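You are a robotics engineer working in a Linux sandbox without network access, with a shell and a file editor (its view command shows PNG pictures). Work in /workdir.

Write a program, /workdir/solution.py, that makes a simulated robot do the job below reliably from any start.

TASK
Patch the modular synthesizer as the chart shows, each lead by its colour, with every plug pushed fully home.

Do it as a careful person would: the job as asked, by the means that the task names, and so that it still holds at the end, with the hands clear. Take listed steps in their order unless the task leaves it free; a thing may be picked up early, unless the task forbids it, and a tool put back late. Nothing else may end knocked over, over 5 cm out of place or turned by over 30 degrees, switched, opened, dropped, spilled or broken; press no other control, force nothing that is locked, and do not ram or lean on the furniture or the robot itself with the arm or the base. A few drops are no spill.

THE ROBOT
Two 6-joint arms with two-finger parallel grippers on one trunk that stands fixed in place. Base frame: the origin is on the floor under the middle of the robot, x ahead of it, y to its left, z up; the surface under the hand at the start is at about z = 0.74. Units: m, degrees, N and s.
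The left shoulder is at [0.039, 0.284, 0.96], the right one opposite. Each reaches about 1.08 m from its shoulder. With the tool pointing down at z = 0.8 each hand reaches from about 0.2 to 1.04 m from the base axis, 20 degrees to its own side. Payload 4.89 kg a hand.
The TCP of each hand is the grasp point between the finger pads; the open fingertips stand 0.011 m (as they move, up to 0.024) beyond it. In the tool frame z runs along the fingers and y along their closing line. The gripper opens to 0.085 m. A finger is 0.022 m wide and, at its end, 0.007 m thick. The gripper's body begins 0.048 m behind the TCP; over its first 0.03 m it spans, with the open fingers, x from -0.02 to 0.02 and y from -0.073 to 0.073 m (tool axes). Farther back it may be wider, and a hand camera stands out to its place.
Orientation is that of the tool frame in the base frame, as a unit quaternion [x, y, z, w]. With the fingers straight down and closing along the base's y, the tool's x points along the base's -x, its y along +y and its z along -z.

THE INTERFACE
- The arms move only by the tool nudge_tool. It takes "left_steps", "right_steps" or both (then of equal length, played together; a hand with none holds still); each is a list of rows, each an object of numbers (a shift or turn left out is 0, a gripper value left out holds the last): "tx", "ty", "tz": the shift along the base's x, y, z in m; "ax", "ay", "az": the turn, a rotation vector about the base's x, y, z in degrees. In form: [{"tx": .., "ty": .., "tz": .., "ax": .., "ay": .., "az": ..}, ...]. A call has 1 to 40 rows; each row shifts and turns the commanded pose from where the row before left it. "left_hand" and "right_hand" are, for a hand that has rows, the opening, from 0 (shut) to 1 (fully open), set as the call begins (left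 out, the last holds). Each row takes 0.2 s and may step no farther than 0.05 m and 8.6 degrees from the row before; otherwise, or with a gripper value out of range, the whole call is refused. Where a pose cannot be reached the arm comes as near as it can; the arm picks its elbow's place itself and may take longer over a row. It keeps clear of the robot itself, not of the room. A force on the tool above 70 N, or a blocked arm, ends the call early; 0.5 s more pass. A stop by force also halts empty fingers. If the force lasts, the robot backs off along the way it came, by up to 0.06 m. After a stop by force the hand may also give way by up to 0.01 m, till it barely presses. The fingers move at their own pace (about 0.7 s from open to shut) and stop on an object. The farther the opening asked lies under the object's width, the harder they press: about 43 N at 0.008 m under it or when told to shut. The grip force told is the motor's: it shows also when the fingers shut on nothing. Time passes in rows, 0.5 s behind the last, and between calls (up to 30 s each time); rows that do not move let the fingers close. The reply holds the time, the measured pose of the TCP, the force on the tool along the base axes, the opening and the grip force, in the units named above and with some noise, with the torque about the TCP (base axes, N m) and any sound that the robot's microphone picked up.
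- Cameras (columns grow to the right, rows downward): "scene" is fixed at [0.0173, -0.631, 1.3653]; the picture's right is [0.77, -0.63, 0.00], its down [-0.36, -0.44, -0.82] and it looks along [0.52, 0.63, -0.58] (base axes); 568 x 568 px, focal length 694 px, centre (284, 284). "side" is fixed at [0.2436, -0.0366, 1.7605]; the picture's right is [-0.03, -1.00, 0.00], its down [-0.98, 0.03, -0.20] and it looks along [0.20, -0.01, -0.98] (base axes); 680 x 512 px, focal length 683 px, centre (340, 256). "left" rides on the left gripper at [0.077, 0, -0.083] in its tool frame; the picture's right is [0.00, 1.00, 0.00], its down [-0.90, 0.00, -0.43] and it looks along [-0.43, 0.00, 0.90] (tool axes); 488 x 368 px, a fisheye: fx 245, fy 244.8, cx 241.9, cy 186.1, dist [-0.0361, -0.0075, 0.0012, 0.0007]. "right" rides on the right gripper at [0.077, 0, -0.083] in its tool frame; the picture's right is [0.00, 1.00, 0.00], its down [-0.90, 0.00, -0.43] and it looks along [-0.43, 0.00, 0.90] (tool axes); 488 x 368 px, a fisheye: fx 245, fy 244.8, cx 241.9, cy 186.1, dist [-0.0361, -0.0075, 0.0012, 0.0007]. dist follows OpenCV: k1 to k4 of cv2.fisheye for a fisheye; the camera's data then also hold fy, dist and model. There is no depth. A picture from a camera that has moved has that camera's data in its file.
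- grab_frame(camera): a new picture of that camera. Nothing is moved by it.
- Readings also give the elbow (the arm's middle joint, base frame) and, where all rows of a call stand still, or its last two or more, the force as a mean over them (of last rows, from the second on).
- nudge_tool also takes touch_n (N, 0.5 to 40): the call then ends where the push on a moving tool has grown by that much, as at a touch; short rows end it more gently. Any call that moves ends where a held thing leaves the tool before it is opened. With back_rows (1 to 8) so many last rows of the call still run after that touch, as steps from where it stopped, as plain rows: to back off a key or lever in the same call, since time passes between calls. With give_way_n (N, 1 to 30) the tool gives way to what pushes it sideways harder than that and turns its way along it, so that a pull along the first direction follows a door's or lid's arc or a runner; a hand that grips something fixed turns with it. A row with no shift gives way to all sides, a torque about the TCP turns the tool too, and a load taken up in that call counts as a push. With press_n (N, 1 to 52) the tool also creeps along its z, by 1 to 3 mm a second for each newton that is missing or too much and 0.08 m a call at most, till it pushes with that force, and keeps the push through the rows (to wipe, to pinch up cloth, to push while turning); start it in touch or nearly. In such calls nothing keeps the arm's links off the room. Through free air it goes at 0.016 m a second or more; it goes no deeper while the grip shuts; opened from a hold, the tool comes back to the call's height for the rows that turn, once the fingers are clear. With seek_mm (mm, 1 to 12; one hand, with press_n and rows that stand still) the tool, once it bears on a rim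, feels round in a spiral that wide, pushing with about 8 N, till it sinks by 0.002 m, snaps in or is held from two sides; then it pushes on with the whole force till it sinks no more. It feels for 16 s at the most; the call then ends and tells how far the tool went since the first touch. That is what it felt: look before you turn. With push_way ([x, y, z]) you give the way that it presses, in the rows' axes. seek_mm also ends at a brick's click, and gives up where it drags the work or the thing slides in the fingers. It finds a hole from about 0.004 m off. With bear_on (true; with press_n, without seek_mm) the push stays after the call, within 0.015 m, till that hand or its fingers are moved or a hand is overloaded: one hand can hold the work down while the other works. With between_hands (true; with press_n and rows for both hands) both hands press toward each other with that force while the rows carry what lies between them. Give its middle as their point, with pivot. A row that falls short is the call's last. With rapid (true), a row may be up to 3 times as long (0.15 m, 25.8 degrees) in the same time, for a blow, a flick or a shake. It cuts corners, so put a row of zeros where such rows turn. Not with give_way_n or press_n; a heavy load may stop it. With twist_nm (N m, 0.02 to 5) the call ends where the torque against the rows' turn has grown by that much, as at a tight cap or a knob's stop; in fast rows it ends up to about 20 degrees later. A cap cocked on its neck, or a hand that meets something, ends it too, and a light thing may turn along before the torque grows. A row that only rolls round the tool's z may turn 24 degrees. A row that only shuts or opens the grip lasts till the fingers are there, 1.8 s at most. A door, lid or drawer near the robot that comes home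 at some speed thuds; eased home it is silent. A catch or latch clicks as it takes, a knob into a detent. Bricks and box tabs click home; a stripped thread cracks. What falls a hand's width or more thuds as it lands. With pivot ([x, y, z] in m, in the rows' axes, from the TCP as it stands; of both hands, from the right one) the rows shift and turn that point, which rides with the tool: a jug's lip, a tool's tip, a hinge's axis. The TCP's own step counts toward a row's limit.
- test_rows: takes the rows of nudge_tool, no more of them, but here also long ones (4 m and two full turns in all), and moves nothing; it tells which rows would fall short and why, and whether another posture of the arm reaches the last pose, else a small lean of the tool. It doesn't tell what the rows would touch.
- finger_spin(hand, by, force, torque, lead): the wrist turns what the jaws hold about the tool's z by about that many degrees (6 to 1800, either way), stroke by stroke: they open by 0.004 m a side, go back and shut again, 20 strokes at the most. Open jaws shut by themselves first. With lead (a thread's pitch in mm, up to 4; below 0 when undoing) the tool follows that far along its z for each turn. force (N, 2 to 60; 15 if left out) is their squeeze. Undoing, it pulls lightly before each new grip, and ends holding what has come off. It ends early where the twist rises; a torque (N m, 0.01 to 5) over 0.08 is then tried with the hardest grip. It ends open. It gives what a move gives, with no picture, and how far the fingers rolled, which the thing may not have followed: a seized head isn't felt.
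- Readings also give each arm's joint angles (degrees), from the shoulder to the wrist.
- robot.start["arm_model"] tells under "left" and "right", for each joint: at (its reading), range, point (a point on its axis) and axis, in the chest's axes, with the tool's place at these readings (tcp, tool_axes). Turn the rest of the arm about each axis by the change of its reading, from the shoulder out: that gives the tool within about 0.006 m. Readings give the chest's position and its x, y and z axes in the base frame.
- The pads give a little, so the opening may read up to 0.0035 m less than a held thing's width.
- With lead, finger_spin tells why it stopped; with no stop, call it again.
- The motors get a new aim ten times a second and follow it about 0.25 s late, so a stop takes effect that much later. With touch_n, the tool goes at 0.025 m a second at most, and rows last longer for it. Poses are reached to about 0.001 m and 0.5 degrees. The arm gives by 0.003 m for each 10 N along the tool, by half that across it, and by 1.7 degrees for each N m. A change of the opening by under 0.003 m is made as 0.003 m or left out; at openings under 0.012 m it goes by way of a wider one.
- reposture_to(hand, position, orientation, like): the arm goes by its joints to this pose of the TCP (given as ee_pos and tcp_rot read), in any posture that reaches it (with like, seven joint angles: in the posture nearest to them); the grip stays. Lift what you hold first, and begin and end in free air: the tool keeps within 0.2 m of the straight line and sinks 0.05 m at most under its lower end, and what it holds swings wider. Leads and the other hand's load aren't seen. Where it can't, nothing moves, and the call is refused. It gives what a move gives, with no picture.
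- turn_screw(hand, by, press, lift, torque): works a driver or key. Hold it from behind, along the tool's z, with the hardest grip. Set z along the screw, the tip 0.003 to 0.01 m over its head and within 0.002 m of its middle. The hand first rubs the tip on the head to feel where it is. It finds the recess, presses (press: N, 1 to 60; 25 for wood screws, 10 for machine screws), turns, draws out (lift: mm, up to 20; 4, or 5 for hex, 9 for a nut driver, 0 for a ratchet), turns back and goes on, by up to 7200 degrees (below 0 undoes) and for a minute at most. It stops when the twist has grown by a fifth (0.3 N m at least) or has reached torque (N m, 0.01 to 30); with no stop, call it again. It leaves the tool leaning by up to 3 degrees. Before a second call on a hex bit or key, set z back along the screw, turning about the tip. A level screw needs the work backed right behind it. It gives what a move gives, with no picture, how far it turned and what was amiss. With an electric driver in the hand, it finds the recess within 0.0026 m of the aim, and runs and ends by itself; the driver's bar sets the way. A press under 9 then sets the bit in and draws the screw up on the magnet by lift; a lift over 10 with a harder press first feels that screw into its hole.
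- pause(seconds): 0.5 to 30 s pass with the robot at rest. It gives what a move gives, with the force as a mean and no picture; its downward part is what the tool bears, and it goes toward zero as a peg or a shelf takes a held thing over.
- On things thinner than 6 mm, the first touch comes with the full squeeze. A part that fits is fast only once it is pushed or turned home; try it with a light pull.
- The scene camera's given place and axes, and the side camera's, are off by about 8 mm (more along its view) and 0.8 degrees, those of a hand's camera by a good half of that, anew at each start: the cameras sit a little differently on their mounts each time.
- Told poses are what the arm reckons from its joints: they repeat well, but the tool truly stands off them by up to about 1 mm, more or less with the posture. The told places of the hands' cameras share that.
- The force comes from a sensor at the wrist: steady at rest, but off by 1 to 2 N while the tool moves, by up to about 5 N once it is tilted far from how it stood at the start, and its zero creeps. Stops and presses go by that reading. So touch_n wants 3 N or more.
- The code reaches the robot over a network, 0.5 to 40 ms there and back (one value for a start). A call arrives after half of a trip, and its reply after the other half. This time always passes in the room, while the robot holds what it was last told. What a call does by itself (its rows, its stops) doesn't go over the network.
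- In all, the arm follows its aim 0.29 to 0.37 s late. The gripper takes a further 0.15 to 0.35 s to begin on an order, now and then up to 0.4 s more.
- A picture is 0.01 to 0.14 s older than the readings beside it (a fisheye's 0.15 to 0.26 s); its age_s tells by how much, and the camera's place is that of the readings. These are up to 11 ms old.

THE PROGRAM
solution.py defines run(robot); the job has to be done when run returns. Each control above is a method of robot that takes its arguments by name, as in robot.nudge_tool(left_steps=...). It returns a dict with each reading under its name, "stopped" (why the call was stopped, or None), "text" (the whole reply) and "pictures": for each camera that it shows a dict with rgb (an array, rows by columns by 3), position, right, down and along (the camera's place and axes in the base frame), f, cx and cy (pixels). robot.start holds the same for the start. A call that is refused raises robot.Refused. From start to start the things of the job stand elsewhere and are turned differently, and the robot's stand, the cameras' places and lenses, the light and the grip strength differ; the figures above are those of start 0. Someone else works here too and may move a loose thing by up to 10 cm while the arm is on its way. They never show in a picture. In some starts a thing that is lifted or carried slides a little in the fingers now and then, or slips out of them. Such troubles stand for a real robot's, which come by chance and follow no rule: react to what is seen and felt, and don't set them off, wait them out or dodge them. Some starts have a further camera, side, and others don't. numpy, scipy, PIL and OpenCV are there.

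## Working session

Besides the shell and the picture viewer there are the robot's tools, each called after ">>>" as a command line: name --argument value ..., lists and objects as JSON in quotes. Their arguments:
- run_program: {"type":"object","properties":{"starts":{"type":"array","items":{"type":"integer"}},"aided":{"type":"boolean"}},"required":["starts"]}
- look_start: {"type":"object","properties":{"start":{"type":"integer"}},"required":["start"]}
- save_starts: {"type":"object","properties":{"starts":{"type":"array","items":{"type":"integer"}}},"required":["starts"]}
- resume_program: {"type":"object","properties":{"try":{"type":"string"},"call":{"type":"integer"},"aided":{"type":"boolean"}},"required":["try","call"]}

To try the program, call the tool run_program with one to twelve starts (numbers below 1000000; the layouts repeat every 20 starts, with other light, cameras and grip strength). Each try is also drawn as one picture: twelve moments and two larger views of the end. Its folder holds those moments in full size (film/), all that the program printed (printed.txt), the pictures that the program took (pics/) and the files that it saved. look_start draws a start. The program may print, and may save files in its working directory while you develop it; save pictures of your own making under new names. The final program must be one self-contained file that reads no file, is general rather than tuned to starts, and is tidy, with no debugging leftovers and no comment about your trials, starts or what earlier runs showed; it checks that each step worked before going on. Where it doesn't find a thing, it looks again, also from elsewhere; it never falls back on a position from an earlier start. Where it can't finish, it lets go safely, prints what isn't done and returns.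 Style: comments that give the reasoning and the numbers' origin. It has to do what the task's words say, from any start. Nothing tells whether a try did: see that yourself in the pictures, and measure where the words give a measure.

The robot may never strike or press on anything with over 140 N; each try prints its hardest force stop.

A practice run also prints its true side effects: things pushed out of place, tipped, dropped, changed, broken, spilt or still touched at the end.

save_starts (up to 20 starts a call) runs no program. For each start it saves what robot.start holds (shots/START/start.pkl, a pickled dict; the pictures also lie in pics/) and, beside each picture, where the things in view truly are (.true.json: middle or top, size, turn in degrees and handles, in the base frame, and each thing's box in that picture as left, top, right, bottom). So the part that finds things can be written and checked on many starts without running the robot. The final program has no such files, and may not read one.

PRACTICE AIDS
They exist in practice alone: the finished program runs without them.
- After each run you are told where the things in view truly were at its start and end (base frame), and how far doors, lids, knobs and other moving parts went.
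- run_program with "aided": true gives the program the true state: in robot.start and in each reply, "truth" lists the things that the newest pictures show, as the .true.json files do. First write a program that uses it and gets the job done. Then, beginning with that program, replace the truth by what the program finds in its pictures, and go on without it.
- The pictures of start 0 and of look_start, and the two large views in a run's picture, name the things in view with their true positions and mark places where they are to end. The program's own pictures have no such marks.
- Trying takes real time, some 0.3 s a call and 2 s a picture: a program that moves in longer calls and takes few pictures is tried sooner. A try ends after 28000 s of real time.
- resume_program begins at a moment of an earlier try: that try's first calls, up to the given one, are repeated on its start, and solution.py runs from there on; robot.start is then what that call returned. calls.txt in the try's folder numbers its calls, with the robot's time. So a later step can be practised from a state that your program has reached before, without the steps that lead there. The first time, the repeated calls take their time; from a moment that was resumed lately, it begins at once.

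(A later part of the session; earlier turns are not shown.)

```bash
cd /workdir; cat src/f_hands.py; sed -n 1,200p src/h_job.py
```

```text
# ---------------------------------------------------------------------- hands

class Trouble(Exception):
    """A step did not work; the caller looks again and starts over from the present state."""


STILL = {"tx": 0.0}
NARROW = 0.030          # opening that passes between two plugs 40 mm apart
WIDE = 0.045            # opening for a plug that sways in the air
RETREAT = 0.06          # drawn back this far, the fingertips are clear of a plug and its cord
SELF_GAP = 0.021        # the robot refuses to bring its own parts closer than about 2 cm
CAMERA, CAMERA_AXIS = np.array([0.077, 0, -0.083]), np.array([-0.43, 0, 0.90])      # in the tool frame


def as_rows(start, points, axes):
    """The rows of nudge_tool that lead from `start` through these poses.

    The robot rounds rows to 0.1 mm and 0.01 degrees, so each row makes up for the last one's rounding.
    """
    (p, R), rows = start, []
    for point, turned in zip(points, axes):
        shift, twist = np.round(point - p, 4), np.round(Rotation.from_matrix(turned @ R.T).as_rotvec(degrees=True), 2)
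        p, R = p + shift, turn(np.radians(twist)) @ R
        rows.append(dict(zip(("tx", "ty", "tz", "ax", "ay", "az"), map(float, (*shift, *twist)))))
    return rows


class Hands:
    """Both arms: their pictures, what they hold, and moves that are checked before and after."""

    def __init__(self, robot):
        self.robot, self.reading = robot, robot.start
        chest = np.array(robot.start["chest position"])
        self.arms = {hand: Arm(robot.start["arm_model"][hand], chest) for hand in HANDS}
        self.lenses = {hand: Lens(robot.start["pictures"][hand]) for hand in HANDS}
        self.held = {}                      # hand: its plug, in the tool frame
        self.room = None                    # unknown until the first pictures
        self.fixtures = NO_SPHERES          # spheres round the plugs that are in
        self.heard_pop = False              # the sound of a plug leaving its jack

    def pose(self, hand):
        return np.array(self.reading[hand + "_ee_pos"]), Rotation.from_quat(self.reading[hand + "_tcp_rot"]).as_matrix()

    def width(self, hand):
        return float(np.clip(self.reading[hand + "_width"], 0, FULL_OPEN))

    def force(self, hand):
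        """The mean force on the tool over the still rows that end every move."""
        return np.array(self.reading.get(hand + "_mean force", self.reading[hand + "_contact_force"]))

    def look(self, hand):
        picture = self.robot.grab_frame(camera=hand)["pictures"][hand]
        p, R = self.pose(OTHER[hand])
        links = self.arms[OTHER[hand]].solve(p[None], R[None])[1][0]
        grippers = {h: self.pose(h) + (self.width(h),) for h in HANDS}
        return View(hand, picture, self.lenses[hand], grippers, np.nan_to_num(links))

    # ---- checking

    def margins(self, paths, width=None, pins=True, avoid=NO_SPHERES):
        """For each step of the hands' paths {hand: (points, axes)}, the room to spare in metres."""
        bodies, spare = {}, np.inf
        for hand in HANDS:
            points, axes = paths.get(hand) or [part[None] for part in self.pose(hand)]
            opening = width if width and hand in paths else self.width(hand)
            joints, links = self.arms[hand].solve(points, axes)
            body = np.concatenate([np.nan_to_num(links), placed(gripper_spheres(opening), points, axes)], 1)
            tips = finger_points(opening)
            if pins and hand in self.held:
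                tips = np.concatenate([tips, chain(self.held[hand].tip, self.held[hand].face, 0.0, 2)])
            tips = placed(tips, points, axes)
            bodies[hand] = np.concatenate([body, tips[:, ::3]], 1)
            if hand in paths:
                # A joint's last 5 degrees are left alone; each further degree counts as 2 mm.
                spare = np.minimum(spare, (self.arms[hand].slack(joints) - 5) * 0.002)
                spare = np.minimum(spare, sphere_gaps(body[:, FROM_WRIST], body[:, UPPER_ARM]).min(1) - SELF_GAP)
                spare = np.minimum(spare, self.room_for(body).min(1) - 0.004)
                spare = np.minimum(spare, self.room_for(tips).min(1))
                spare = np.minimum(spare, sphere_gaps(bodies[hand], avoid).min(1))
        return np.minimum(spare, sphere_gaps(*bodies.values()).min(-1) - SELF_GAP)

    def room_for(self, spheres):
        if self.room is None:       # nothing on the table is taller than the chart
            return spheres[..., 2] - spheres[..., 3] - np.where(spheres[..., 0] > 0.2, 1.01, TABLE_Z)
        return np.minimum(self.room.clearance(spheres), sphere_gaps(spheres, self.fixtures))

    def in_reach(self, ways):
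        """Ask the robot, which also knows the shape of its trunk, about the ways {hand: poses}, in up to 40 rows."""
        rows = {}
        for hand, way in ways.items():
            start = self.pose(hand)
            legs = [poses_between(a, b, min(40 // len(way), 8)) for a, b in zip([start] + way, way)]
            rows[hand + "_steps"] = as_rows(start, *map(np.concatenate, zip(*legs)))
        return "fall short" not in self.robot.test_rows(**rows)["text"]

    def can_follow(self, hand, way):
        return self.margins({hand: poses_along(self.pose(hand), way, 0.02, 8)}).min() > 0 and self.in_reach({hand: way})

    def route(self, hand, goal, width=None, beyond=(), avoid=NO_SPHERES):
        """Poses that lead to the goal, as directly as the room allows, or None.

        The poses `beyond` the goal must be in reach from there as well.
        """
        (p0, R0), (p1, R1) = self.pose(hand), goal
        ends = self.margins({hand: (np.array([p0, p1]), np.array([R0, R1]))}, width, avoid=avoid)
        if ends[1] < 0:
            return None
        ways, asked = [[]], []
        for z in (max(p0[2], p1[2]), max(p0[2], p1[2]) + 0.07, 1.08, 1.16):
            up, over = np.append(p0[:2], z), np.append(p1[:2], z)
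            own_side = np.array([0.40, 0.34 * SIDE[hand], z])
            ways += [[(up, R0), (over, R1)], [(up, R0), ((up + over) / 2, aim(0, 0)), (over, R1)],
                     [(up, R0), (own_side, aim(0, 0)), (over, R1)], [(up, aim(0, 0)), (over, R1)]]
        # Keep 2 cm clear on the way, except close to an end that is itself tighter. As a last
        # resort, use up the allowances that the margins contain.
        for wish, pardon in ((0.02, 0.002), (0.005, 0.002), (0.0, 0.006)):
            for k, way in enumerate(ways):
                points, axes = poses_along((p0, R0), way + [goal], 0.02, 4)
                need = np.minimum.reduce([end - pardon + 0.1 * np.linalg.norm(points - p, axis=1) for end, p in zip(ends, (p0, p1))])
                if k in asked or len(asked) == 4:
                    continue
                if (self.margins({hand: (points, axes)}, width, avoid=avoid) >= np.minimum(need, wish)).all():
                    if self.in_reach({hand: way + [goal, *beyond]}):
                        return way + [goal]
                    asked.append(k)
        return None

    # ---- moving

    def play(self, paths, widths=None, still=2, **options):
        """Send the paths as rows, with still rows behind them so that pictures and forces are settled.

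        Rows count from the measured pose, so each move also takes out the last one's error.
        """
        rows = {hand: as_rows(self.pose(hand), *path) + [STILL] * still for hand, path in paths.items()}
        options.update({hand + "_hand": width / FULL_OPEN for hand, width in (widths or {}).items()})
        for first in range(0, max(map(len, rows.values())), 40):
            try:
                self.reading = self.robot.nudge_tool(**{h + "_steps": r[first:first + 40] for h, r in rows.items()}, **options)
            except self.robot.Refused as refusal:
                raise Trouble(f"a move was refused: {refusal}") from refusal
            self.heard_pop |= "pop" in self.reading["text"]
            if self.reading["stopped"] or "out of reach" in self.reading["text"]:
                break
        if "left the tool" in (self.reading["stopped"] or ""):     # give the fingers time to show which hand it was
            self.reading = self.robot.pause(seconds=1.0)
        lost = [hand for hand in self.held if self.width(hand) < 0.008]     # a barrel reads 0.012, its cord 0.004
        for hand in lost:
            del self.held[hand]
        if lost:
            raise Trouble(f"the plug slipped out of the {lost[0]} hand")

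    def arrived(self, hand, goal):
        p, R = self.pose(hand)
        return np.linalg.norm(p - goal[0]) < 0.005 and Rotation.from_matrix(R @ goal[1].T).magnitude() < 0.05

    def travel(self, paths, widths=None, **options):
        """Play paths through free air, and make sure that the hands came to their ends."""
        self.play(paths, widths, **options)
        for hand, (points, axes) in paths.items():
            if self.reading["stopped"] or not self.arrived(hand, (points[-1], axes[-1])):
                raise Trouble(f"the {hand} hand fell short ({self.reading['stopped'] or 'out of reach'})")

    def follow(self, hand, way, width=None, step=0.04):
        self.travel({hand: poses_along(self.pose(hand), way, step, 8)}, width and {hand: width})

    def go(self, hand, goals, width=None, beyond=(), avoid=NO_SPHERES):
        """Move to the first of the goals that can be reached; False if there is none."""
        for goal in goals:
            way = self.route(hand, goal, width, beyond, avoid)
            if way:
                self.follow(hand, way, width)
                return True
        return False

    def must_go(self, hand, goals, width=None):
        if not self.go(hand, goals, width):
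            raise Trouble(f"no free way for the {hand} hand")

    def in_step(self, goals):
        count = max(len(poses_along(self.pose(hand), [goals[hand]], 0.03, 6)[0]) for hand in HANDS)
        return {hand: poses_between(self.pose(hand), goals[hand], count) for hand in HANDS}

    def go_together(self, goals, beyond=None):
        """Move both hands straight and in step, so that a lead between them stays slack; False if there is no room.

        The points `beyond` the goals must be in reach from there as well. A cord that has got
        round a gripper comes taut; then the hands go back and the lower one lets go of it.
        """
        starts, paths = {hand: self.pose(hand) for hand in HANDS}, self.in_step(goals)
        spare = self.margins(paths)
        ways = {hand: [goals[hand]] + ([(beyond[hand], goals[hand][1])] if beyond else []) for hand in HANDS}
        if spare[-1] < 0 or spare.min() < min(spare[0], 0) or not self.in_reach(ways):
            return False
        try:
            self.travel(paths, touch_n=10)      # turning the hand alone shifts the reading by up to 5 N
        except Trouble:
            if self.held and self.reading["stopped"] and "left the tool" not in self.reading["stopped"]:
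                self.travel(self.in_step(starts))
                self.let_go(min(self.held, key=lambda hand: starts[hand][0][2]), WIDE)
            raise
        return True

    def shift(self, hand, by, step, **options):
        p, R = self.pose(hand)
        self.play({hand: poses_along((p, R), [(p + by, R)], step, 8)}, **options)

    def wait(self, hand, seconds, width=None):
        p, R = self.pose(hand)
        self.play({hand: (p[None], R[None])}, None if width is None else {hand: width}, still=round(seconds / 0.2))

    def release(self, hand, width):
        self.held.pop(hand, None)
        self.wait(hand, 1.0, width)

    def let_go(self, hand, width=NARROW):
        """Open the hand and draw it back along its fingers, so that no cord stays between them."""
        self.release(hand, width)
        self.shift(hand, -RETREAT * self.pose(hand)[1][:, 2], 0.015)


def viewpoint(target, yaw, lean, distance):
    """A tool pose whose camera has the target 13 degrees off the tool's z, well clear of the fingers."""
    R = aim(yaw, lean)
    sight = np.array([-np.sin(np.radians(13)), 0, np.cos(np.radians(13))])
    return target - R @ (distance * sight + CAMERA), R


# ------------------------------------------------------------------------ job

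HANG_Z = 1.22       # a lead held this high clears the bottles with its lower plug
HOVER = 0.11        # a pin this far over its jack has the jack and the other hand's plug in view
# How far (x, y, yaw) a thing is sought: on all the table within reach, and after a push of up to 10 cm.
ANYWHERE, MOVED = (0.25, 0.36, 48), (0.12, 0.12, 24)
HOME_FORCE = 22.0   # a plug snaps in at about 14 N
ARM_STIFFNESS = 3600.0      # N/m at the most, pushing down with the fingers at 45 degrees
# Yaws of a hand over the panel, inward from its fore-and-aft line. The outer ones serve for
# jacks so near the shoulder that the elbow would fold to its stop.
YAWS = np.array([20, 35, 5, 50, -10, 65, -25, 80, -40, 95, 110])
# A plug that is in, as an obstacle: with room for the start of its cord, and as a last resort without.
PLUG_SHAPES = (chain(0 * UP, 0.04 * UP, 0.007, 5),
               np.concatenate([chain(0 * UP, 0.02 * UP, 0.007, 3), chain(0.026 * UP, 0.032 * UP, 0.004, 2)]))
# A jack draws a pin in from about 1.5 mm off. Each stance gets three tries: one at the jack, and two
# beside it to cover an error that all pictures share, fore and aft first, which only one camera sees.
AIMS = np.concatenate([np.outer([0, 1, -1], off * heading(way)) for off, way in
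                       ((0.0015, 180), (0.0015, 90), (0.003, 180), (0.003, 90), (0.003, 135), (0.003, 45))])


class Job:
    def __init__(self, robot):
        self.hands = Hands(robot)
        self.synth = self.chart = self.lettering = None
        self.seated = {}        # jack: colour
        self.misses = {}        # jack: failed tries to enter it
        self.troubles = dict.fromkeys(LEAD_COLOURS, 0)

    def jack_top(self, jack):
        return to_base(self.synth, on_panel(jack))

    def yaws(self, hand):
        return self.synth[2] - SIDE[hand] * YAWS

    def mind_plugs(self, but=None, shape=PLUG_SHAPES[0]):
        """Make the plugs that are in count as obstacles."""
        self.hands.fixtures = np.concatenate([NO_SPHERES] + [
            shape + np.append(self.jack_top(jack), 0) for jack in self.seated if jack != but])

    def park(self, hand):
        self.hands.must_go(hand, [(np.array([x, y * SIDE[hand], 1.10]), aim(0, 0)) for y in (0.52, 0.42) for x in (0.40, 0.32)])

    # ---- looking round

    def overview(self, attempt=0):
        """Six pictures of the table and the chart; those from outside show how low the things at its ends are.

        Each further attempt looks from somewhere else.
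        """
        views, shift = [], ((0, 0, 0), (0.05, 0.04, 0.05), (-0.05, -0.04, 0.03))[attempt % 3]
        for x, y, z, yaw, lean in ((0.42, 0.60, 1.08, 90, -5), (0.48, 0.28, 1.05, 0, -20), (0.45, 0.17, 1.10, 0, 20)):
            for hand in HANDS:
                self.hands.must_go(hand, [(np.array([x, y * SIDE[hand], z + up]) + shift, aim(-SIDE[hand] * yaw, lean))
                                          for up in (0, 0.06, 0.12)], FULL_OPEN)
            views += [self.hands.look(hand) for hand in HANDS]
        return views

    def set_up(self, attempt):
        """Find the synthesizer and the chart, calibrate both cameras and return what the chart says."""
        hands = self.hands
        views = self.overview(attempt)
        for hand in HANDS:
            balance_colours(hands.lenses[hand], [view for view in views if view.hand == hand])
        for view in views:
            view.refresh()
        self.synth, synth_score = locate(views[2:], synth_pattern(), (0.55, 0, 0), ANYWHERE)
        self.chart, chart_score = locate(views[2:], chart_pattern(), (0.7, 0, 0), ANYWHERE)
        if min(synth_score, chart_score) < 0.5:     # in plain view both score about 0.8
            raise Trouble("did not find the synthesizer and the chart")
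        hands.room = Room(views, self.synth, self.chart)
        for hand in HANDS:
            views += self.calibrate(hand)
        for view in views:
            view.refresh()
        self.chart, _ = locate(views[2:6], chart_pattern(), self.chart, (0.015, 0.015, 8))
        patch = read_chart(views, self.chart)
        if not patch:
            raise Trouble("could not read the chart")
        return patch

    def calibrate(self, hand):
        """Find how the camera sits on its mount, from the jacks' rings seen from six sides."""
        self.park(OTHER[hand])
        middle, views = to_base(self.synth, [-0.025, 0, PANEL_HEIGHT]), []
        for yaw, lean in ((0, -25), (60, -10), (0, 15), (-35, 40), (-85, 25), (-85, -15)):
            if self.hands.go(hand, [viewpoint(middle, self.synth[2] + SIDE[hand] * yaw, lean + more, distance)
                                    for more in (0, 15) for distance in (0.23, 0.28)]):
                views.append(self.hands.look(hand))
        if len(views) < 4:
            raise Trouble(f"no room for the {hand} hand to look at the panel")
        self.synth, _ = locate(views, synth_pattern(), self.synth, MOVED)
        for reach in (0.022, 0.006, 0.004):
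            self.synth, agree = fit_panel(views, self.synth, JACKS, reach, [self.hands.lenses[hand]])
            for view in views:
                view.refresh()
        if agree < 0.75 * len(JACKS) * len(views):
            raise Trouble(f"the {hand} camera did not make out the jacks")
        self.hands.room.synth, self.lettering = self.synth, Lettering(views, self.synth)
        return views

    def track_synth(self, views, spread=MOVED):
        """Find the synthesizer again, in case it was moved, and refine its place on the empty jacks."""
        rough, _ = locate(views, synth_pattern(), self.synth, spread)
        place, score = max((self.lettering.locate(views, middle) for middle in (self.synth, rough)), key=lambda found: found[1])
        # In full view the right place scores about 0.5 and the best wrong one 0.25. Half a view
        # will do where it only confirms that nothing has moved.
        unmoved = (np.abs(place - self.synth) < (0.004, 0.004, 1.0)).all()
        if score < (0.15 if unmoved else 0.27):
            raise Trouble("lost sight of the synthesizer")
        empty = [jack for jack in JACKS if jack not in self.seated]
        self.synth = self.hands.room.synth = fit_panel(views, place, empty, 0.003)[0]
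        self.mind_plugs()

    def survey(self, attempt):
        """Look at the whole table afresh, since anything loose may have been moved."""
        views = self.overview(attempt)
        self.track_synth(views[2:], ANYWHERE if attempt else MOVED)
        place, score = locate(views[2:], chart_pattern(), self.chart, MOVED)
        if score > likeness(views[2:], chart_pattern(), self.chart[None])[0] + 0.15:
            self.chart = place
        self.hands.room = Room(views, self.synth, self.chart)
        return views

    # ---- taking a lead

    def take(self, hand, colour, plug, options, width, stand_off=APPROACH, avoid=NO_SPHERES):
        """Close the hand on a plug, after a last look from just outside the grasp. Returns the force read there.

        The hand keeps out of the spheres to `avoid` till it is `stand_off` from the grasp.
        """
        hands = self.hands
        for _, (p, R), way_in, own in options[:12] + options[12::8]:
            if hands.go(hand, [(p - stand_off * way_in, R)], width, [(p, R)], avoid):
                break
        else:
            raise Trouble(f"no free way to the {colour} plug")
        if stand_off > APPROACH:
            hands.follow(hand, [(p - APPROACH * way_in, R)], step=0.015)
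        # A hanging plug creeps by some millimetres as its cord relaxes.
        steps = np.stack(np.meshgrid(np.arange(-8, 9), np.arange(-8, 9)), -1).reshape(-1, 2)
        drifts = 0.001 * steps @ np.linalg.svd(way_in[None])[2][1:]
        scores = plug_score([hands.look(hand)], colour, plug.face + drifts, np.tile(plug.back, (len(drifts), 1)))
        best = (scores - 0.04 * np.linalg.norm(steps, axis=1)).argmax()
        if scores[best] > 0.35:
            if steps[best].any():
                hands.shift(hand, drifts[best], 0.01)
            rest = hands.force(hand)
            hands.shift(hand, APPROACH * way_in, 0.005, touch_n=8)
            hands.wait(hand, 1.0, 0.0)
            if 0.010 < hands.width(hand) < 0.014:
                hands.held[hand] = own
                return rest
            hands.release(hand, width)
        hands.shift(hand, p - stand_off * way_in - hands.pose(hand)[0], 0.01)
        raise Trouble(f"the {hand} hand missed the {colour} plug" if scores[best] > 0.35 else f"the {colour} plug has moved")

    def pick(self, colour, attempt):
        """Find a loose plug of this colour, take it and lift it."""
        hands = self.hands
        views = self.survey(attempt)
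        # A lead that slipped may lie on the panel, on a block or in the other leads' loops.
        rough = [plug for plug in find_plugs(views, colour, (0.1, -0.7, TABLE_Z + 0.002), (0.9, 0.7, TABLE_Z + (0.17 if attempt else 0.07)))
                 if to_own(self.chart, plug.middle)[0] < 0 or abs(to_own(self.chart, plug.middle)[1]) > CHART_HALF_WIDTH]
        for guess in rough[:3]:
            near = "left" if guess.middle[1] > 0 else "right"
            self.park(OTHER[near])
            close = []
            for yaw, lean in ((-70, 5), (70, 5), (0, -35)):
                if hands.go(near, [viewpoint(guess.middle, yaw + 20 * (attempt % 3), lean, d) for d in (0.2, 0.24, 0.28, 0.33)], NARROW):
                    close.append(hands.look(near))
            plugs = [settled(plug) for plug in find_plugs(close, colour, guess.middle - [0.12, 0.12, 0.02], guess.middle + [0.12, 0.12, 0.03])
                     if plug.score > (0.8 if attempt < 2 else 0.55)]
            hands.room = Room(views + close, self.synth, self.chart)
            for hand in (near, OTHER[near]):
                self.park(OTHER[hand])
                choices = [(options[0][0] + 5 * crowding(close, plug) - 3 * plug.score, plug, options)
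                           for plug in plugs for options in [grasps(hands, hand, plug, -UP, NARROW)] if options]
                if choices:
                    # After a failure the other plug gets its turn.
                    _, plug, options = sorted(choices, key=lambda choice: choice[0])[attempt % len(choices)]
                    return self.lift(hand, self.take(hand, colour, plug, options, NARROW))
        raise Trouble(f"found no {colour} plug to take")

    def draw_up(self, hand, rest, limit):
        """Raise a held plug in 2 cm steps till its lead hangs free.

        If the cord holds it back with `limit` newtons, the hand comes down again and this returns False.
        """
        hands, (p, R) = self.hands, self.hands.pose(hand)
        goals = [(np.append(p[:2] + share * (self.hang_pose(hand)[0] - p)[:2], z), axes)
                 for share in (0, 0.5, 1) for axes in (R, aim(0, 0)) for z in (HANG_Z - 0.06, HANG_Z - 0.1)]
        way = next(filter(None, (hands.route(hand, goal) for goal in goals)), None)
        if not way:
            raise Trouble(f"no free way up for the {hand} hand")
        steps = list(zip(*poses_along((p, R), way, 0.02, 6)))
        for k, pose in enumerate(steps):
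            hands.follow(hand, [pose])
            if np.linalg.norm(hands.force(hand) - rest) > limit:
```

```bash
cd /workdir; sed -n 200,575p src/h_job.py
```

```text
            if np.linalg.norm(hands.force(hand) - rest) > limit:
                hands.follow(hand, steps[k::-1])
                return False
        return True

    def draw_aside(self, hand, start):
        """Pull a plug that was taken at `start` flat along the case and out past its nearer end, as far as there is room."""
        hands, (_, R) = self.hands, self.hands.pose(hand)
        back, left, height = to_own(self.synth, start)
        for out in np.arange(0.24, 0.05, -0.03):
            for rise in (0.03, 0.06, 0.09):
                for b in np.linspace(back, np.clip(back, -SYNTH_HALF[0], SYNTH_HALF[0]), 3):
                    end = to_base(self.synth, [b, left + np.copysign(out, left), height + rise])
                    way = [(start + 0.03 * UP, R), (end, R)]
                    if hands.can_follow(hand, way):
                        hands.follow(hand, way[:1])
                        return hands.shift(hand, end - way[0][0], 0.005, touch_n=14)

    def lift(self, hand, rest):
        """Raise a lead; `rest` is the force that the hand reads with nothing pulling.

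        A cord that is caught under the case comes out at about 7 N. Pulled upward, that levers
        the plug out of the fingers; pulled to the front, it swings the case round. A lead that
        is not on the table can only be caught in other leads, whose plugs come out at 7 N too.
        """
        start = self.hands.pose(hand)[0]
        on_table = start[2] < TABLE_Z + 0.04
        if self.draw_up(hand, rest, 2.5 if on_table else 5):
            return
        if on_table:
            self.draw_aside(hand, start)
            if self.draw_up(hand, rest, 11):
                return
        self.hands.let_go(hand, WIDE)
        raise Trouble("the cord is caught")

    def hang_pose(self, hand, out=0.03, below=0.0, yaw=50):
        """A pose high in front of the synthesizer, `out` to the hand's own side and facing `yaw` inward."""
        x = np.clip(self.synth[0] - 0.17, 0.35, 0.42)
        return np.array([x, out * SIDE[hand], HANG_Z - below]), aim(-yaw * SIDE[hand], BEST_SLANT)

    def hang(self, hand):
        """Hold a lead up by one plug, in front of the synthesizer."""
        self.park(OTHER[hand])
        if self.hands.pose(hand)[0][2] < HANG_Z - 0.11:
            self.lift(hand, self.hands.force(hand))
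        self.hands.must_go(hand, [self.hang_pose(hand)])

    def hand_over(self, holder):
        """With a plug in each hand, lower the other hand's to where it will hang and let it go there."""
        hands, other = self.hands, OTHER[holder]
        for out, below, yaw in ((0.09, 0.12, 35), (0.11, 0.12, 35), (0.11, 0.16, 60), (0.11, 0.08, 10)):
            if hands.go_together({hand: self.hang_pose(hand, out, below, yaw) for hand in HANDS}):
                break
        for out, below in ((0.06, 0.2), (0.08, 0.16)):
            if hands.go_together({holder: self.hang_pose(holder), other: self.hang_pose(other, out, below, 35)}):
                break
        self.hands.let_go(other, WIDE)

    def take_hanging(self, hand, colour, attempt):
        """Take the plug that hangs from the other hand.

        The cord keeps some of its last bend, so it may bow out by 7 cm and the plug may point
        any way; end-on it is not recognised.
        """
        hands, views = self.hands, []
        top = hands.pose(OTHER[hand])[0] + 0.025 * heading(50 * SIDE[hand])
        guess = top + 0.025 * heading(50 * SIDE[hand]) - 0.25 * UP
        for yaw in (105, 35, 70, 130, 0):
            if not hands.go(hand, [viewpoint(guess, -SIDE[hand] * yaw, lean, d) for lean in (48, 60, 75) for d in (0.27, 0.24)],
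                            WIDE, avoid=chain(top, top - 0.25 * UP, 0.08, 9)):
                continue
            hands.wait(hand, 2.0)
            views.append(hands.look(hand))
            plugs = find_plugs(views, colour, guess - 0.11, guess + 0.11)
            if plugs and plugs[0].score > (0.8 if len(views) < 4 else 0.55):
                options = grasps(hands, hand, plugs[0], heading(-SIDE[hand] * (55, 95, 25)[attempt % 3]), WIDE)
                # The cord must rise clear of the gripper's back, or it gets round the gripper.
                rising = unit(top - plugs[0].middle)
                options.sort(key=lambda grasp: grasp[0] + 4 * max(0.7 + rising @ grasp[1][1][:, 0], 0))
                return self.take(hand, colour, plugs[0], options, WIDE, 0.1, chain(top, plugs[0].middle, 0.05, 12))
        raise Trouble(f"saw no {colour} plug hanging")

    def withdraw(self, hand):
        """Leave a plug that is in: back out of the cords' loops, then shut the fingers, since open ones hook a cord."""
        hands = self.hands
        hands.let_go(hand)
        p, R = hands.pose(hand)
        ways = [[(p - back * R[:, 2] + up * UP, R)] for back, up in ((0.09, 0), (0.05, 0.04), (0.02, 0.06))]
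        for way in ways:
            if hands.can_follow(hand, way):
                hands.follow(hand, way, step=0.02)
                break
        hands.wait(hand, 1.0, 0.0)
        if hands.width(hand) > 0.001:       # they shut on a cord
            hands.let_go(hand)

    def put_down(self):
        """Lower whatever plug is held to the table and let it go there."""
        hands = self.hands
        if len(hands.held) == 2:
            self.hand_over("left")
        for hand in list(hands.held):
            self.park(OTHER[hand])
            p, R = hands.pose(hand)
            front = to_base(self.synth, [-0.13, np.clip(to_own(self.synth, p)[1], -0.1, 0.1), 0])
            hands.go(hand, [(np.append(spot[:2], TABLE_Z + z), axes) for z in (0.05, 0.09) for spot in (p, front) for axes in (R, aim(0, 0))])
            self.hands.let_go(hand, WIDE)

    def grip_at(self, hand, jack):
        """Close the hand on the plug that stands in a jack; False if there is none."""
        hands, own = self.hands, plug_in_pads(BEST_SLANT, 0.011)[0]
        self.mind_plugs(but=jack)
        for yaw in self.yaws(hand):
            p, R = upright(own, yaw, self.jack_top(jack) + (0.002 - PIN_LENGTH) * UP)
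            if hands.margins({hand: (p[None], R[None])}, NARROW)[0] > 0 and hands.go(hand, [(p - 0.09 * R[:, 2], R)], NARROW, [(p, R)]):
                break
        else:
            raise Trouble("no free way to a plug in the panel")
        hands.shift(hand, 0.09 * R[:, 2], 0.005, touch_n=8)
        hands.wait(hand, 1.0, 0.0)
        if hands.width(hand) < 0.010:
            self.withdraw(hand)
            return False
        hands.held[hand] = own
        return True

    def unplug(self, hand, jack):
        """Draw a plug out of its jack, which takes about 7 N: less than the synthesizer weighs."""
        gripped = self.grip_at(hand, jack)
        del self.seated[jack]
        if gripped:
            self.hands.shift(hand, 0.03 * UP, 0.002)

    # ---- plugging in

    def stances(self, hand, jack):
        """Poses for both hands, best first, with this hand's pin over a jack and room to push it home.

        The other hand stands near enough to keep a lead between them slack, and its camera
        sees the pin from the side, clear of its own fingers. Once its own plug is in, it keeps
        above the loops and away from the cord that rises from that plug.
        """
        hands, other, own = self.hands, OTHER[hand], self.hands.held[hand]
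        k, j, bearing, apart = (g.ravel() for g in np.meshgrid(*[np.arange(len(YAWS))] * 2, (90, 70, 110, 50), (0.15, 0.18, 0.21)))
        tip = self.jack_top(jack) + HOVER * UP
        p, R = upright(own, self.yaws(hand)[k], tip)
        q, Q = p + apart[:, None] * heading(self.synth[2] + SIDE[other] * bearing), aim(self.yaws(other)[j], BEST_SLANT)
        if other in hands.held:
            fits = apart < 0.2
        else:
            q = q + 0.04 * UP
            fits = np.linalg.norm((q - self.jack_top(list(self.seated)[-1]))[:, :2], axis=1) > 0.07
        sideways = np.abs((unit(tip - q - Q @ CAMERA) * R[:, :, 1]).sum(1))
        use = np.flatnonzero(fits & in_clear_view(tip, q, Q) & (sideways > 0.55))
        p, R, q, Q = p[use], R[use], q[use], Q[use]
        home = p - (HOVER + PIN_LENGTH) * UP
        for shape in PLUG_SHAPES:
            self.mind_plugs(shape=shape)
            spare = np.minimum.reduce([hands.margins({hand: (points, R), other: (q, Q)}, pins=points is p)
                                       for points in (p, (p + home) / 2, home, home - RETREAT * R[:, :, 2])])
            if spare.max() > 0:
                break
        cost = (0.1 * k + 0.04 * j + 10 * apart + 0.01 * np.abs(bearing - 90) - sideways)[use] - 30 * np.minimum(spare, 0.01)
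        return [{hand: (p[n], R[n]), other: (q[n], Q[n])} for n in np.argsort(cost) if spare[n] > 0]

    def hover(self, hand, jack, attempt):
        """Take up a stance over a jack; after a trouble or three misses another one, whose errors will differ."""
        hands, other, stances = self.hands, OTHER[hand], self.stances(hand, jack)
        first = 7 * (attempt + self.misses.get(jack, 0) // 3) % max(len(stances), 1)
        stances = stances[first:] + stances[:first]
        for stance in stances[:6] + stances[6:60:4]:
            if hands.go_together(stance, {hand: stance[hand][0] - (HOVER + PIN_LENGTH) * UP, other: stance[other][0]}):
                return
        # An empty hand need not keep in step, and can go round.
        if stances and other not in hands.held:
            self.park(other)
            if hands.go(hand, [stances[0][hand]]) and hands.go(other, [stances[0][other]]):
                return
        raise Trouble("no room for both hands over the panel")

    def check_grips(self, colour, inserting):
        """Look with both cameras at the panel, and at how each plug that both can see sits in its hand.

        A second look from 3.5 cm lower shows the plugs against another background.
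        """
        hands, (p, R) = self.hands, self.hands.pose(inserting)
        views = [hands.look(hand) for hand in HANDS]
        hands.follow(inserting, [(p - 0.035 * UP, R)], step=0.02)
        views += [hands.look(hand) for hand in HANDS]
        self.track_synth(views)
        for hand, own in list(hands.held.items()):
            if hand == inserting or in_clear_view(own.carried(*hands.pose(hand)).middle, *hands.pose(OTHER[hand])):
                hands.held[hand] = find_held(views, colour, hand, own)

    def press(self, hand, jack, rest):
        """Push down in 2 mm steps till the plug is home or its pin bears on the panel; True if it snapped in."""
        hands, snapped = self.hands, False
        for _ in range(20):
            force = (hands.force(hand) - rest)[2]
            depth = self.jack_top(jack)[2] - hands.held[hand].carried(*hands.pose(hand)).tip[2]
            snapped |= "snap" in hands.reading["text"]
            if force > (HOME_FORCE if depth > 0.0025 else 9) or depth > PIN_LENGTH + 0.008:
                break
            hands.shift(hand, -0.002 * UP, 0.001)
        # Ease off to a light push and no further, since any pull lifts the plug off its seat.
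        for _ in range(2):
            hands.shift(hand, max((hands.force(hand) - rest)[2] - 3, 0) / ARM_STIFFNESS * UP, 0.002)
        return snapped

    def insert(self, hand, colour, jack):
        """One try to push a plug into its jack. A miss shifts it in the fingers, so the next try looks again."""
        hands, misses = self.hands, self.misses.get(jack, 0)
        own, (_, R) = hands.held[hand], hands.pose(hand)
        yaw = np.degrees(np.arctan2(-R[0, 1], R[1, 1]))
        p, R = upright(own, yaw, self.jack_top(jack) + AIMS[misses % len(AIMS)] + 0.004 * UP)
        hands.follow(hand, [(p + 0.07 * UP, R), (p + 0.012 * UP, R)], step=0.02)
        hands.follow(hand, [(p, R)], step=0.005)
        rest = hands.force(hand)
        hands.shift(hand, -0.007 * UP, 0.002)
        if self.press(hand, jack, rest):
            self.seated[jack] = colour
            self.withdraw(hand)
            self.mind_plugs()
        else:
            self.misses[jack] = misses + 1
            hands.follow(hand, [(p + 0.01 * UP, R)], step=0.004)
            if self.misses[jack] % 9 == 0:      # something is amiss with the grip that the pictures don't show
                hands.follow(hand, [(p + HOVER * UP, R)], step=0.02)
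                self.put_down()

    # ---- the whole patch

    def advance(self, colour, jacks, attempt):
        """Take the next step for one lead, from whatever the hands hold and whatever is plugged in."""
        hands = self.hands
        jack_of = dict(zip(HANDS, jacks))
        waiting = [hand for hand in HANDS if jack_of[hand] not in self.seated]

        def ready():
            return [hand for hand in hands.held if fit_to_insert(hands.held[hand])]

        if set(waiting) <= set(ready()):
            # The poorer grip goes first, while it can still be mended without unplugging.
            hand, place = min(waiting, key=lambda hand: gripped_length(hands.held[hand])), self.synth
            self.hover(hand, jack_of[hand], attempt)
            self.check_grips(colour, hand)
            # If the synthesizer was moved, the stance has to be chosen anew.
            if set(waiting) <= set(ready()) and np.abs(self.synth - place)[:2].max() < 0.01:
                self.insert(hand, colour, jack_of[hand])
            return
        # A new grip starts with a new stance and a try at the jack's middle.
        self.misses = {jack: count + -count % 3 for jack, count in self.misses.items()}
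        if len(waiting) == 1:
            # The cord is too short to regrip one end while the other is in.
            self.put_down()
            self.survey(attempt)
            self.park(waiting[0])
            self.unplug(OTHER[waiting[0]], jack_of[OTHER[waiting[0]]])
        elif not hands.held:
            self.pick(colour, attempt)
        else:
            holder = (ready() or list(hands.held))[0]
            if OTHER[holder] in hands.held:
                self.hand_over(holder)
            self.hang(holder)
            self.take_hanging(OTHER[holder], colour, attempt)

    def patch(self, colour, jacks):
        """Plug in one lead, which takes four steps if nothing goes wrong."""
        for _ in range(60):
            if all(jack in self.seated for jack in jacks) or self.troubles[colour] == 12:
                break
            try:
                self.advance(colour, jacks, self.troubles[colour])
            except Trouble as trouble:
                print(f"{colour} lead: {trouble}")
                self.troubles[colour] += 1
                for hand in HANDS:      # fingers that lost a plug may still have its cord
                    if hand not in self.hands.held and 0.001 < self.hands.width(hand) < 0.02:
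                        self.hands.let_go(hand, WIDE)
                if self.troubles[colour] % 4 == 0:
                    self.put_down()
        self.put_down()

    def inspect(self, attempt):
        """Look at every plug that should be in. One that is not seen to be home is felt for and pushed again."""
        hands, views = self.hands, []
        hands.heard_pop = False
        self.survey(attempt)
        for hand in HANDS:
            self.park(OTHER[hand])
            for side, yaw in ((0.07, -40), (0.07, -10), (0.03, 20)):
                target = to_base(self.synth, [-0.025, SIDE[hand] * side, PANEL_HEIGHT])
                if hands.go(hand, [viewpoint(target, self.synth[2] + SIDE[hand] * (yaw + more + 10 * attempt), lean, distance)
                                   for distance in (0.26, 0.3) for lean in (35, 20) for more in (0, 15, -15)]):
                    views.append(hands.look(hand))
        if len(views) < 2:
            raise Trouble("no room to look at the plugs")
        self.track_synth(views)
        for jack, colour in reversed(list(self.seated.items())):
            # A plug that has not snapped in stands 4 mm higher; one that has, reads about 1 mm.
            if standing_proud(views, colour, self.jack_top(jack)) > 0.003:
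                hand = "left" if jack[0] < 3 else "right"
                self.park(OTHER[hand])
                if self.grip_at(hand, jack):
                    self.press(hand, jack, hands.force(hand))
                    self.withdraw(hand)
                else:
                    del self.seated[jack]
                self.mind_plugs()


def settled(plug):
    """A plug that is seen within 2.5 mm of lying flat on the table does lie flat."""
    rest = TABLE_Z + BARREL_RADIUS
    if plug.middle[2] > rest + 0.0025 or abs(plug.back[2]) > 0.2:
        return plug
    return Plug(np.append(plug.face[:2], rest), unit(plug.back * [1, 1, 0]), plug.score)


def crowding(views, plug):
    """The share of the spots where the fingers come down beside a plug that some cord covers."""
    across = unit(np.cross(UP, plug.back) + 1e-9)
    spots = np.array([plug.face + s * plug.back + a * side * across - 0.003 * UP
                      for s in np.arange(0.010, 0.03, 0.003) for a in np.arange(0.011, 0.03, 0.002) for side in (-1, 1)])
    covered = [np.max([view.sample(coloured(view, colour), spots) for colour in LEAD_COLOURS], axis=0) for view in views]
    return float((np.median(covered, axis=0) > 0.3).mean())


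def standing_proud(views, colour, jack_top):
    """How far the foot of the plug in a jack stands over the panel; infinite if no view shows it."""
    lifts, found = np.arange(-0.006, 0.02, 0.00025), []
    for view in views:
        toward = turn(np.outer([-0.35, 0, 0.35], UP)) @ unit((view.eye - jack_top) * [1, 1, 0])
        front = jack_top + BARREL_RADIUS * toward + lifts[:, None, None] * UP
        shares = {c: view.sample(coloured(view, c), front).mean(1) for c in LEAD_COLOURS}
        own = shares.pop(colour)
        if own[lifts > 0.012].mean() > 0.6 and np.max(list(shares.values())) < 0.45:      # else another lead is in the way
            # The foot is the sharpest edge where the colour sets in; edges below the panel are its print.
            edge = np.linalg.norm(ndimage.gaussian_filter1d(view.sample(view.rgb, front).mean(1), 3, 0, order=1), axis=1)
            found.append(lifts[(edge * ndimage.gaussian_filter1d(own, 12, order=1) * (lifts > -0.0015)).argmax()])
    return sorted(found)[(len(found) - 1) // 2] if found else np.inf     # a foot in shadow reads too high


def run(robot):
    job, patch, checked = Job(robot), None, False
    try:
        for attempt in range(6):
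            try:
                patch = patch or job.set_up(attempt)
                # The rear row comes first, while no plug stands in front of it.
                for colour, jacks in sorted(patch.items(), key=lambda item: [row for _, row in item[1]].count("front")):
                    job.patch(colour, jacks)
                    if job.hands.heard_pop:     # a plug may have been tugged out; more leads would bury its jack
                        break
                job.inspect(attempt)
                checked = len(job.seated) == 2 * len(patch)
                if checked:
                    break
            except Trouble as trouble:
                print(trouble)
        job.put_down()
        for hand in HANDS:
            job.park(hand)
    except (Trouble, robot.Refused) as trouble:
        print(f"stopped: {trouble}")
        for hand in list(job.hands.held):
            job.hands.release(hand, WIDE)
    if checked:
        print("Done: every lead is patched as the chart shows and was seen to be home.")
    elif patch:
        left = [colour for colour, jacks in patch.items() if any(jack not in job.seated for jack in jacks)]
        print("Not done: " + (f"these leads are not in: {', '.join(left)}." if left else "not every plug was seen to be home."))
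    else:
        print("Not done: no lead is patched, since the synthesizer or the chart could not be made out.")
```

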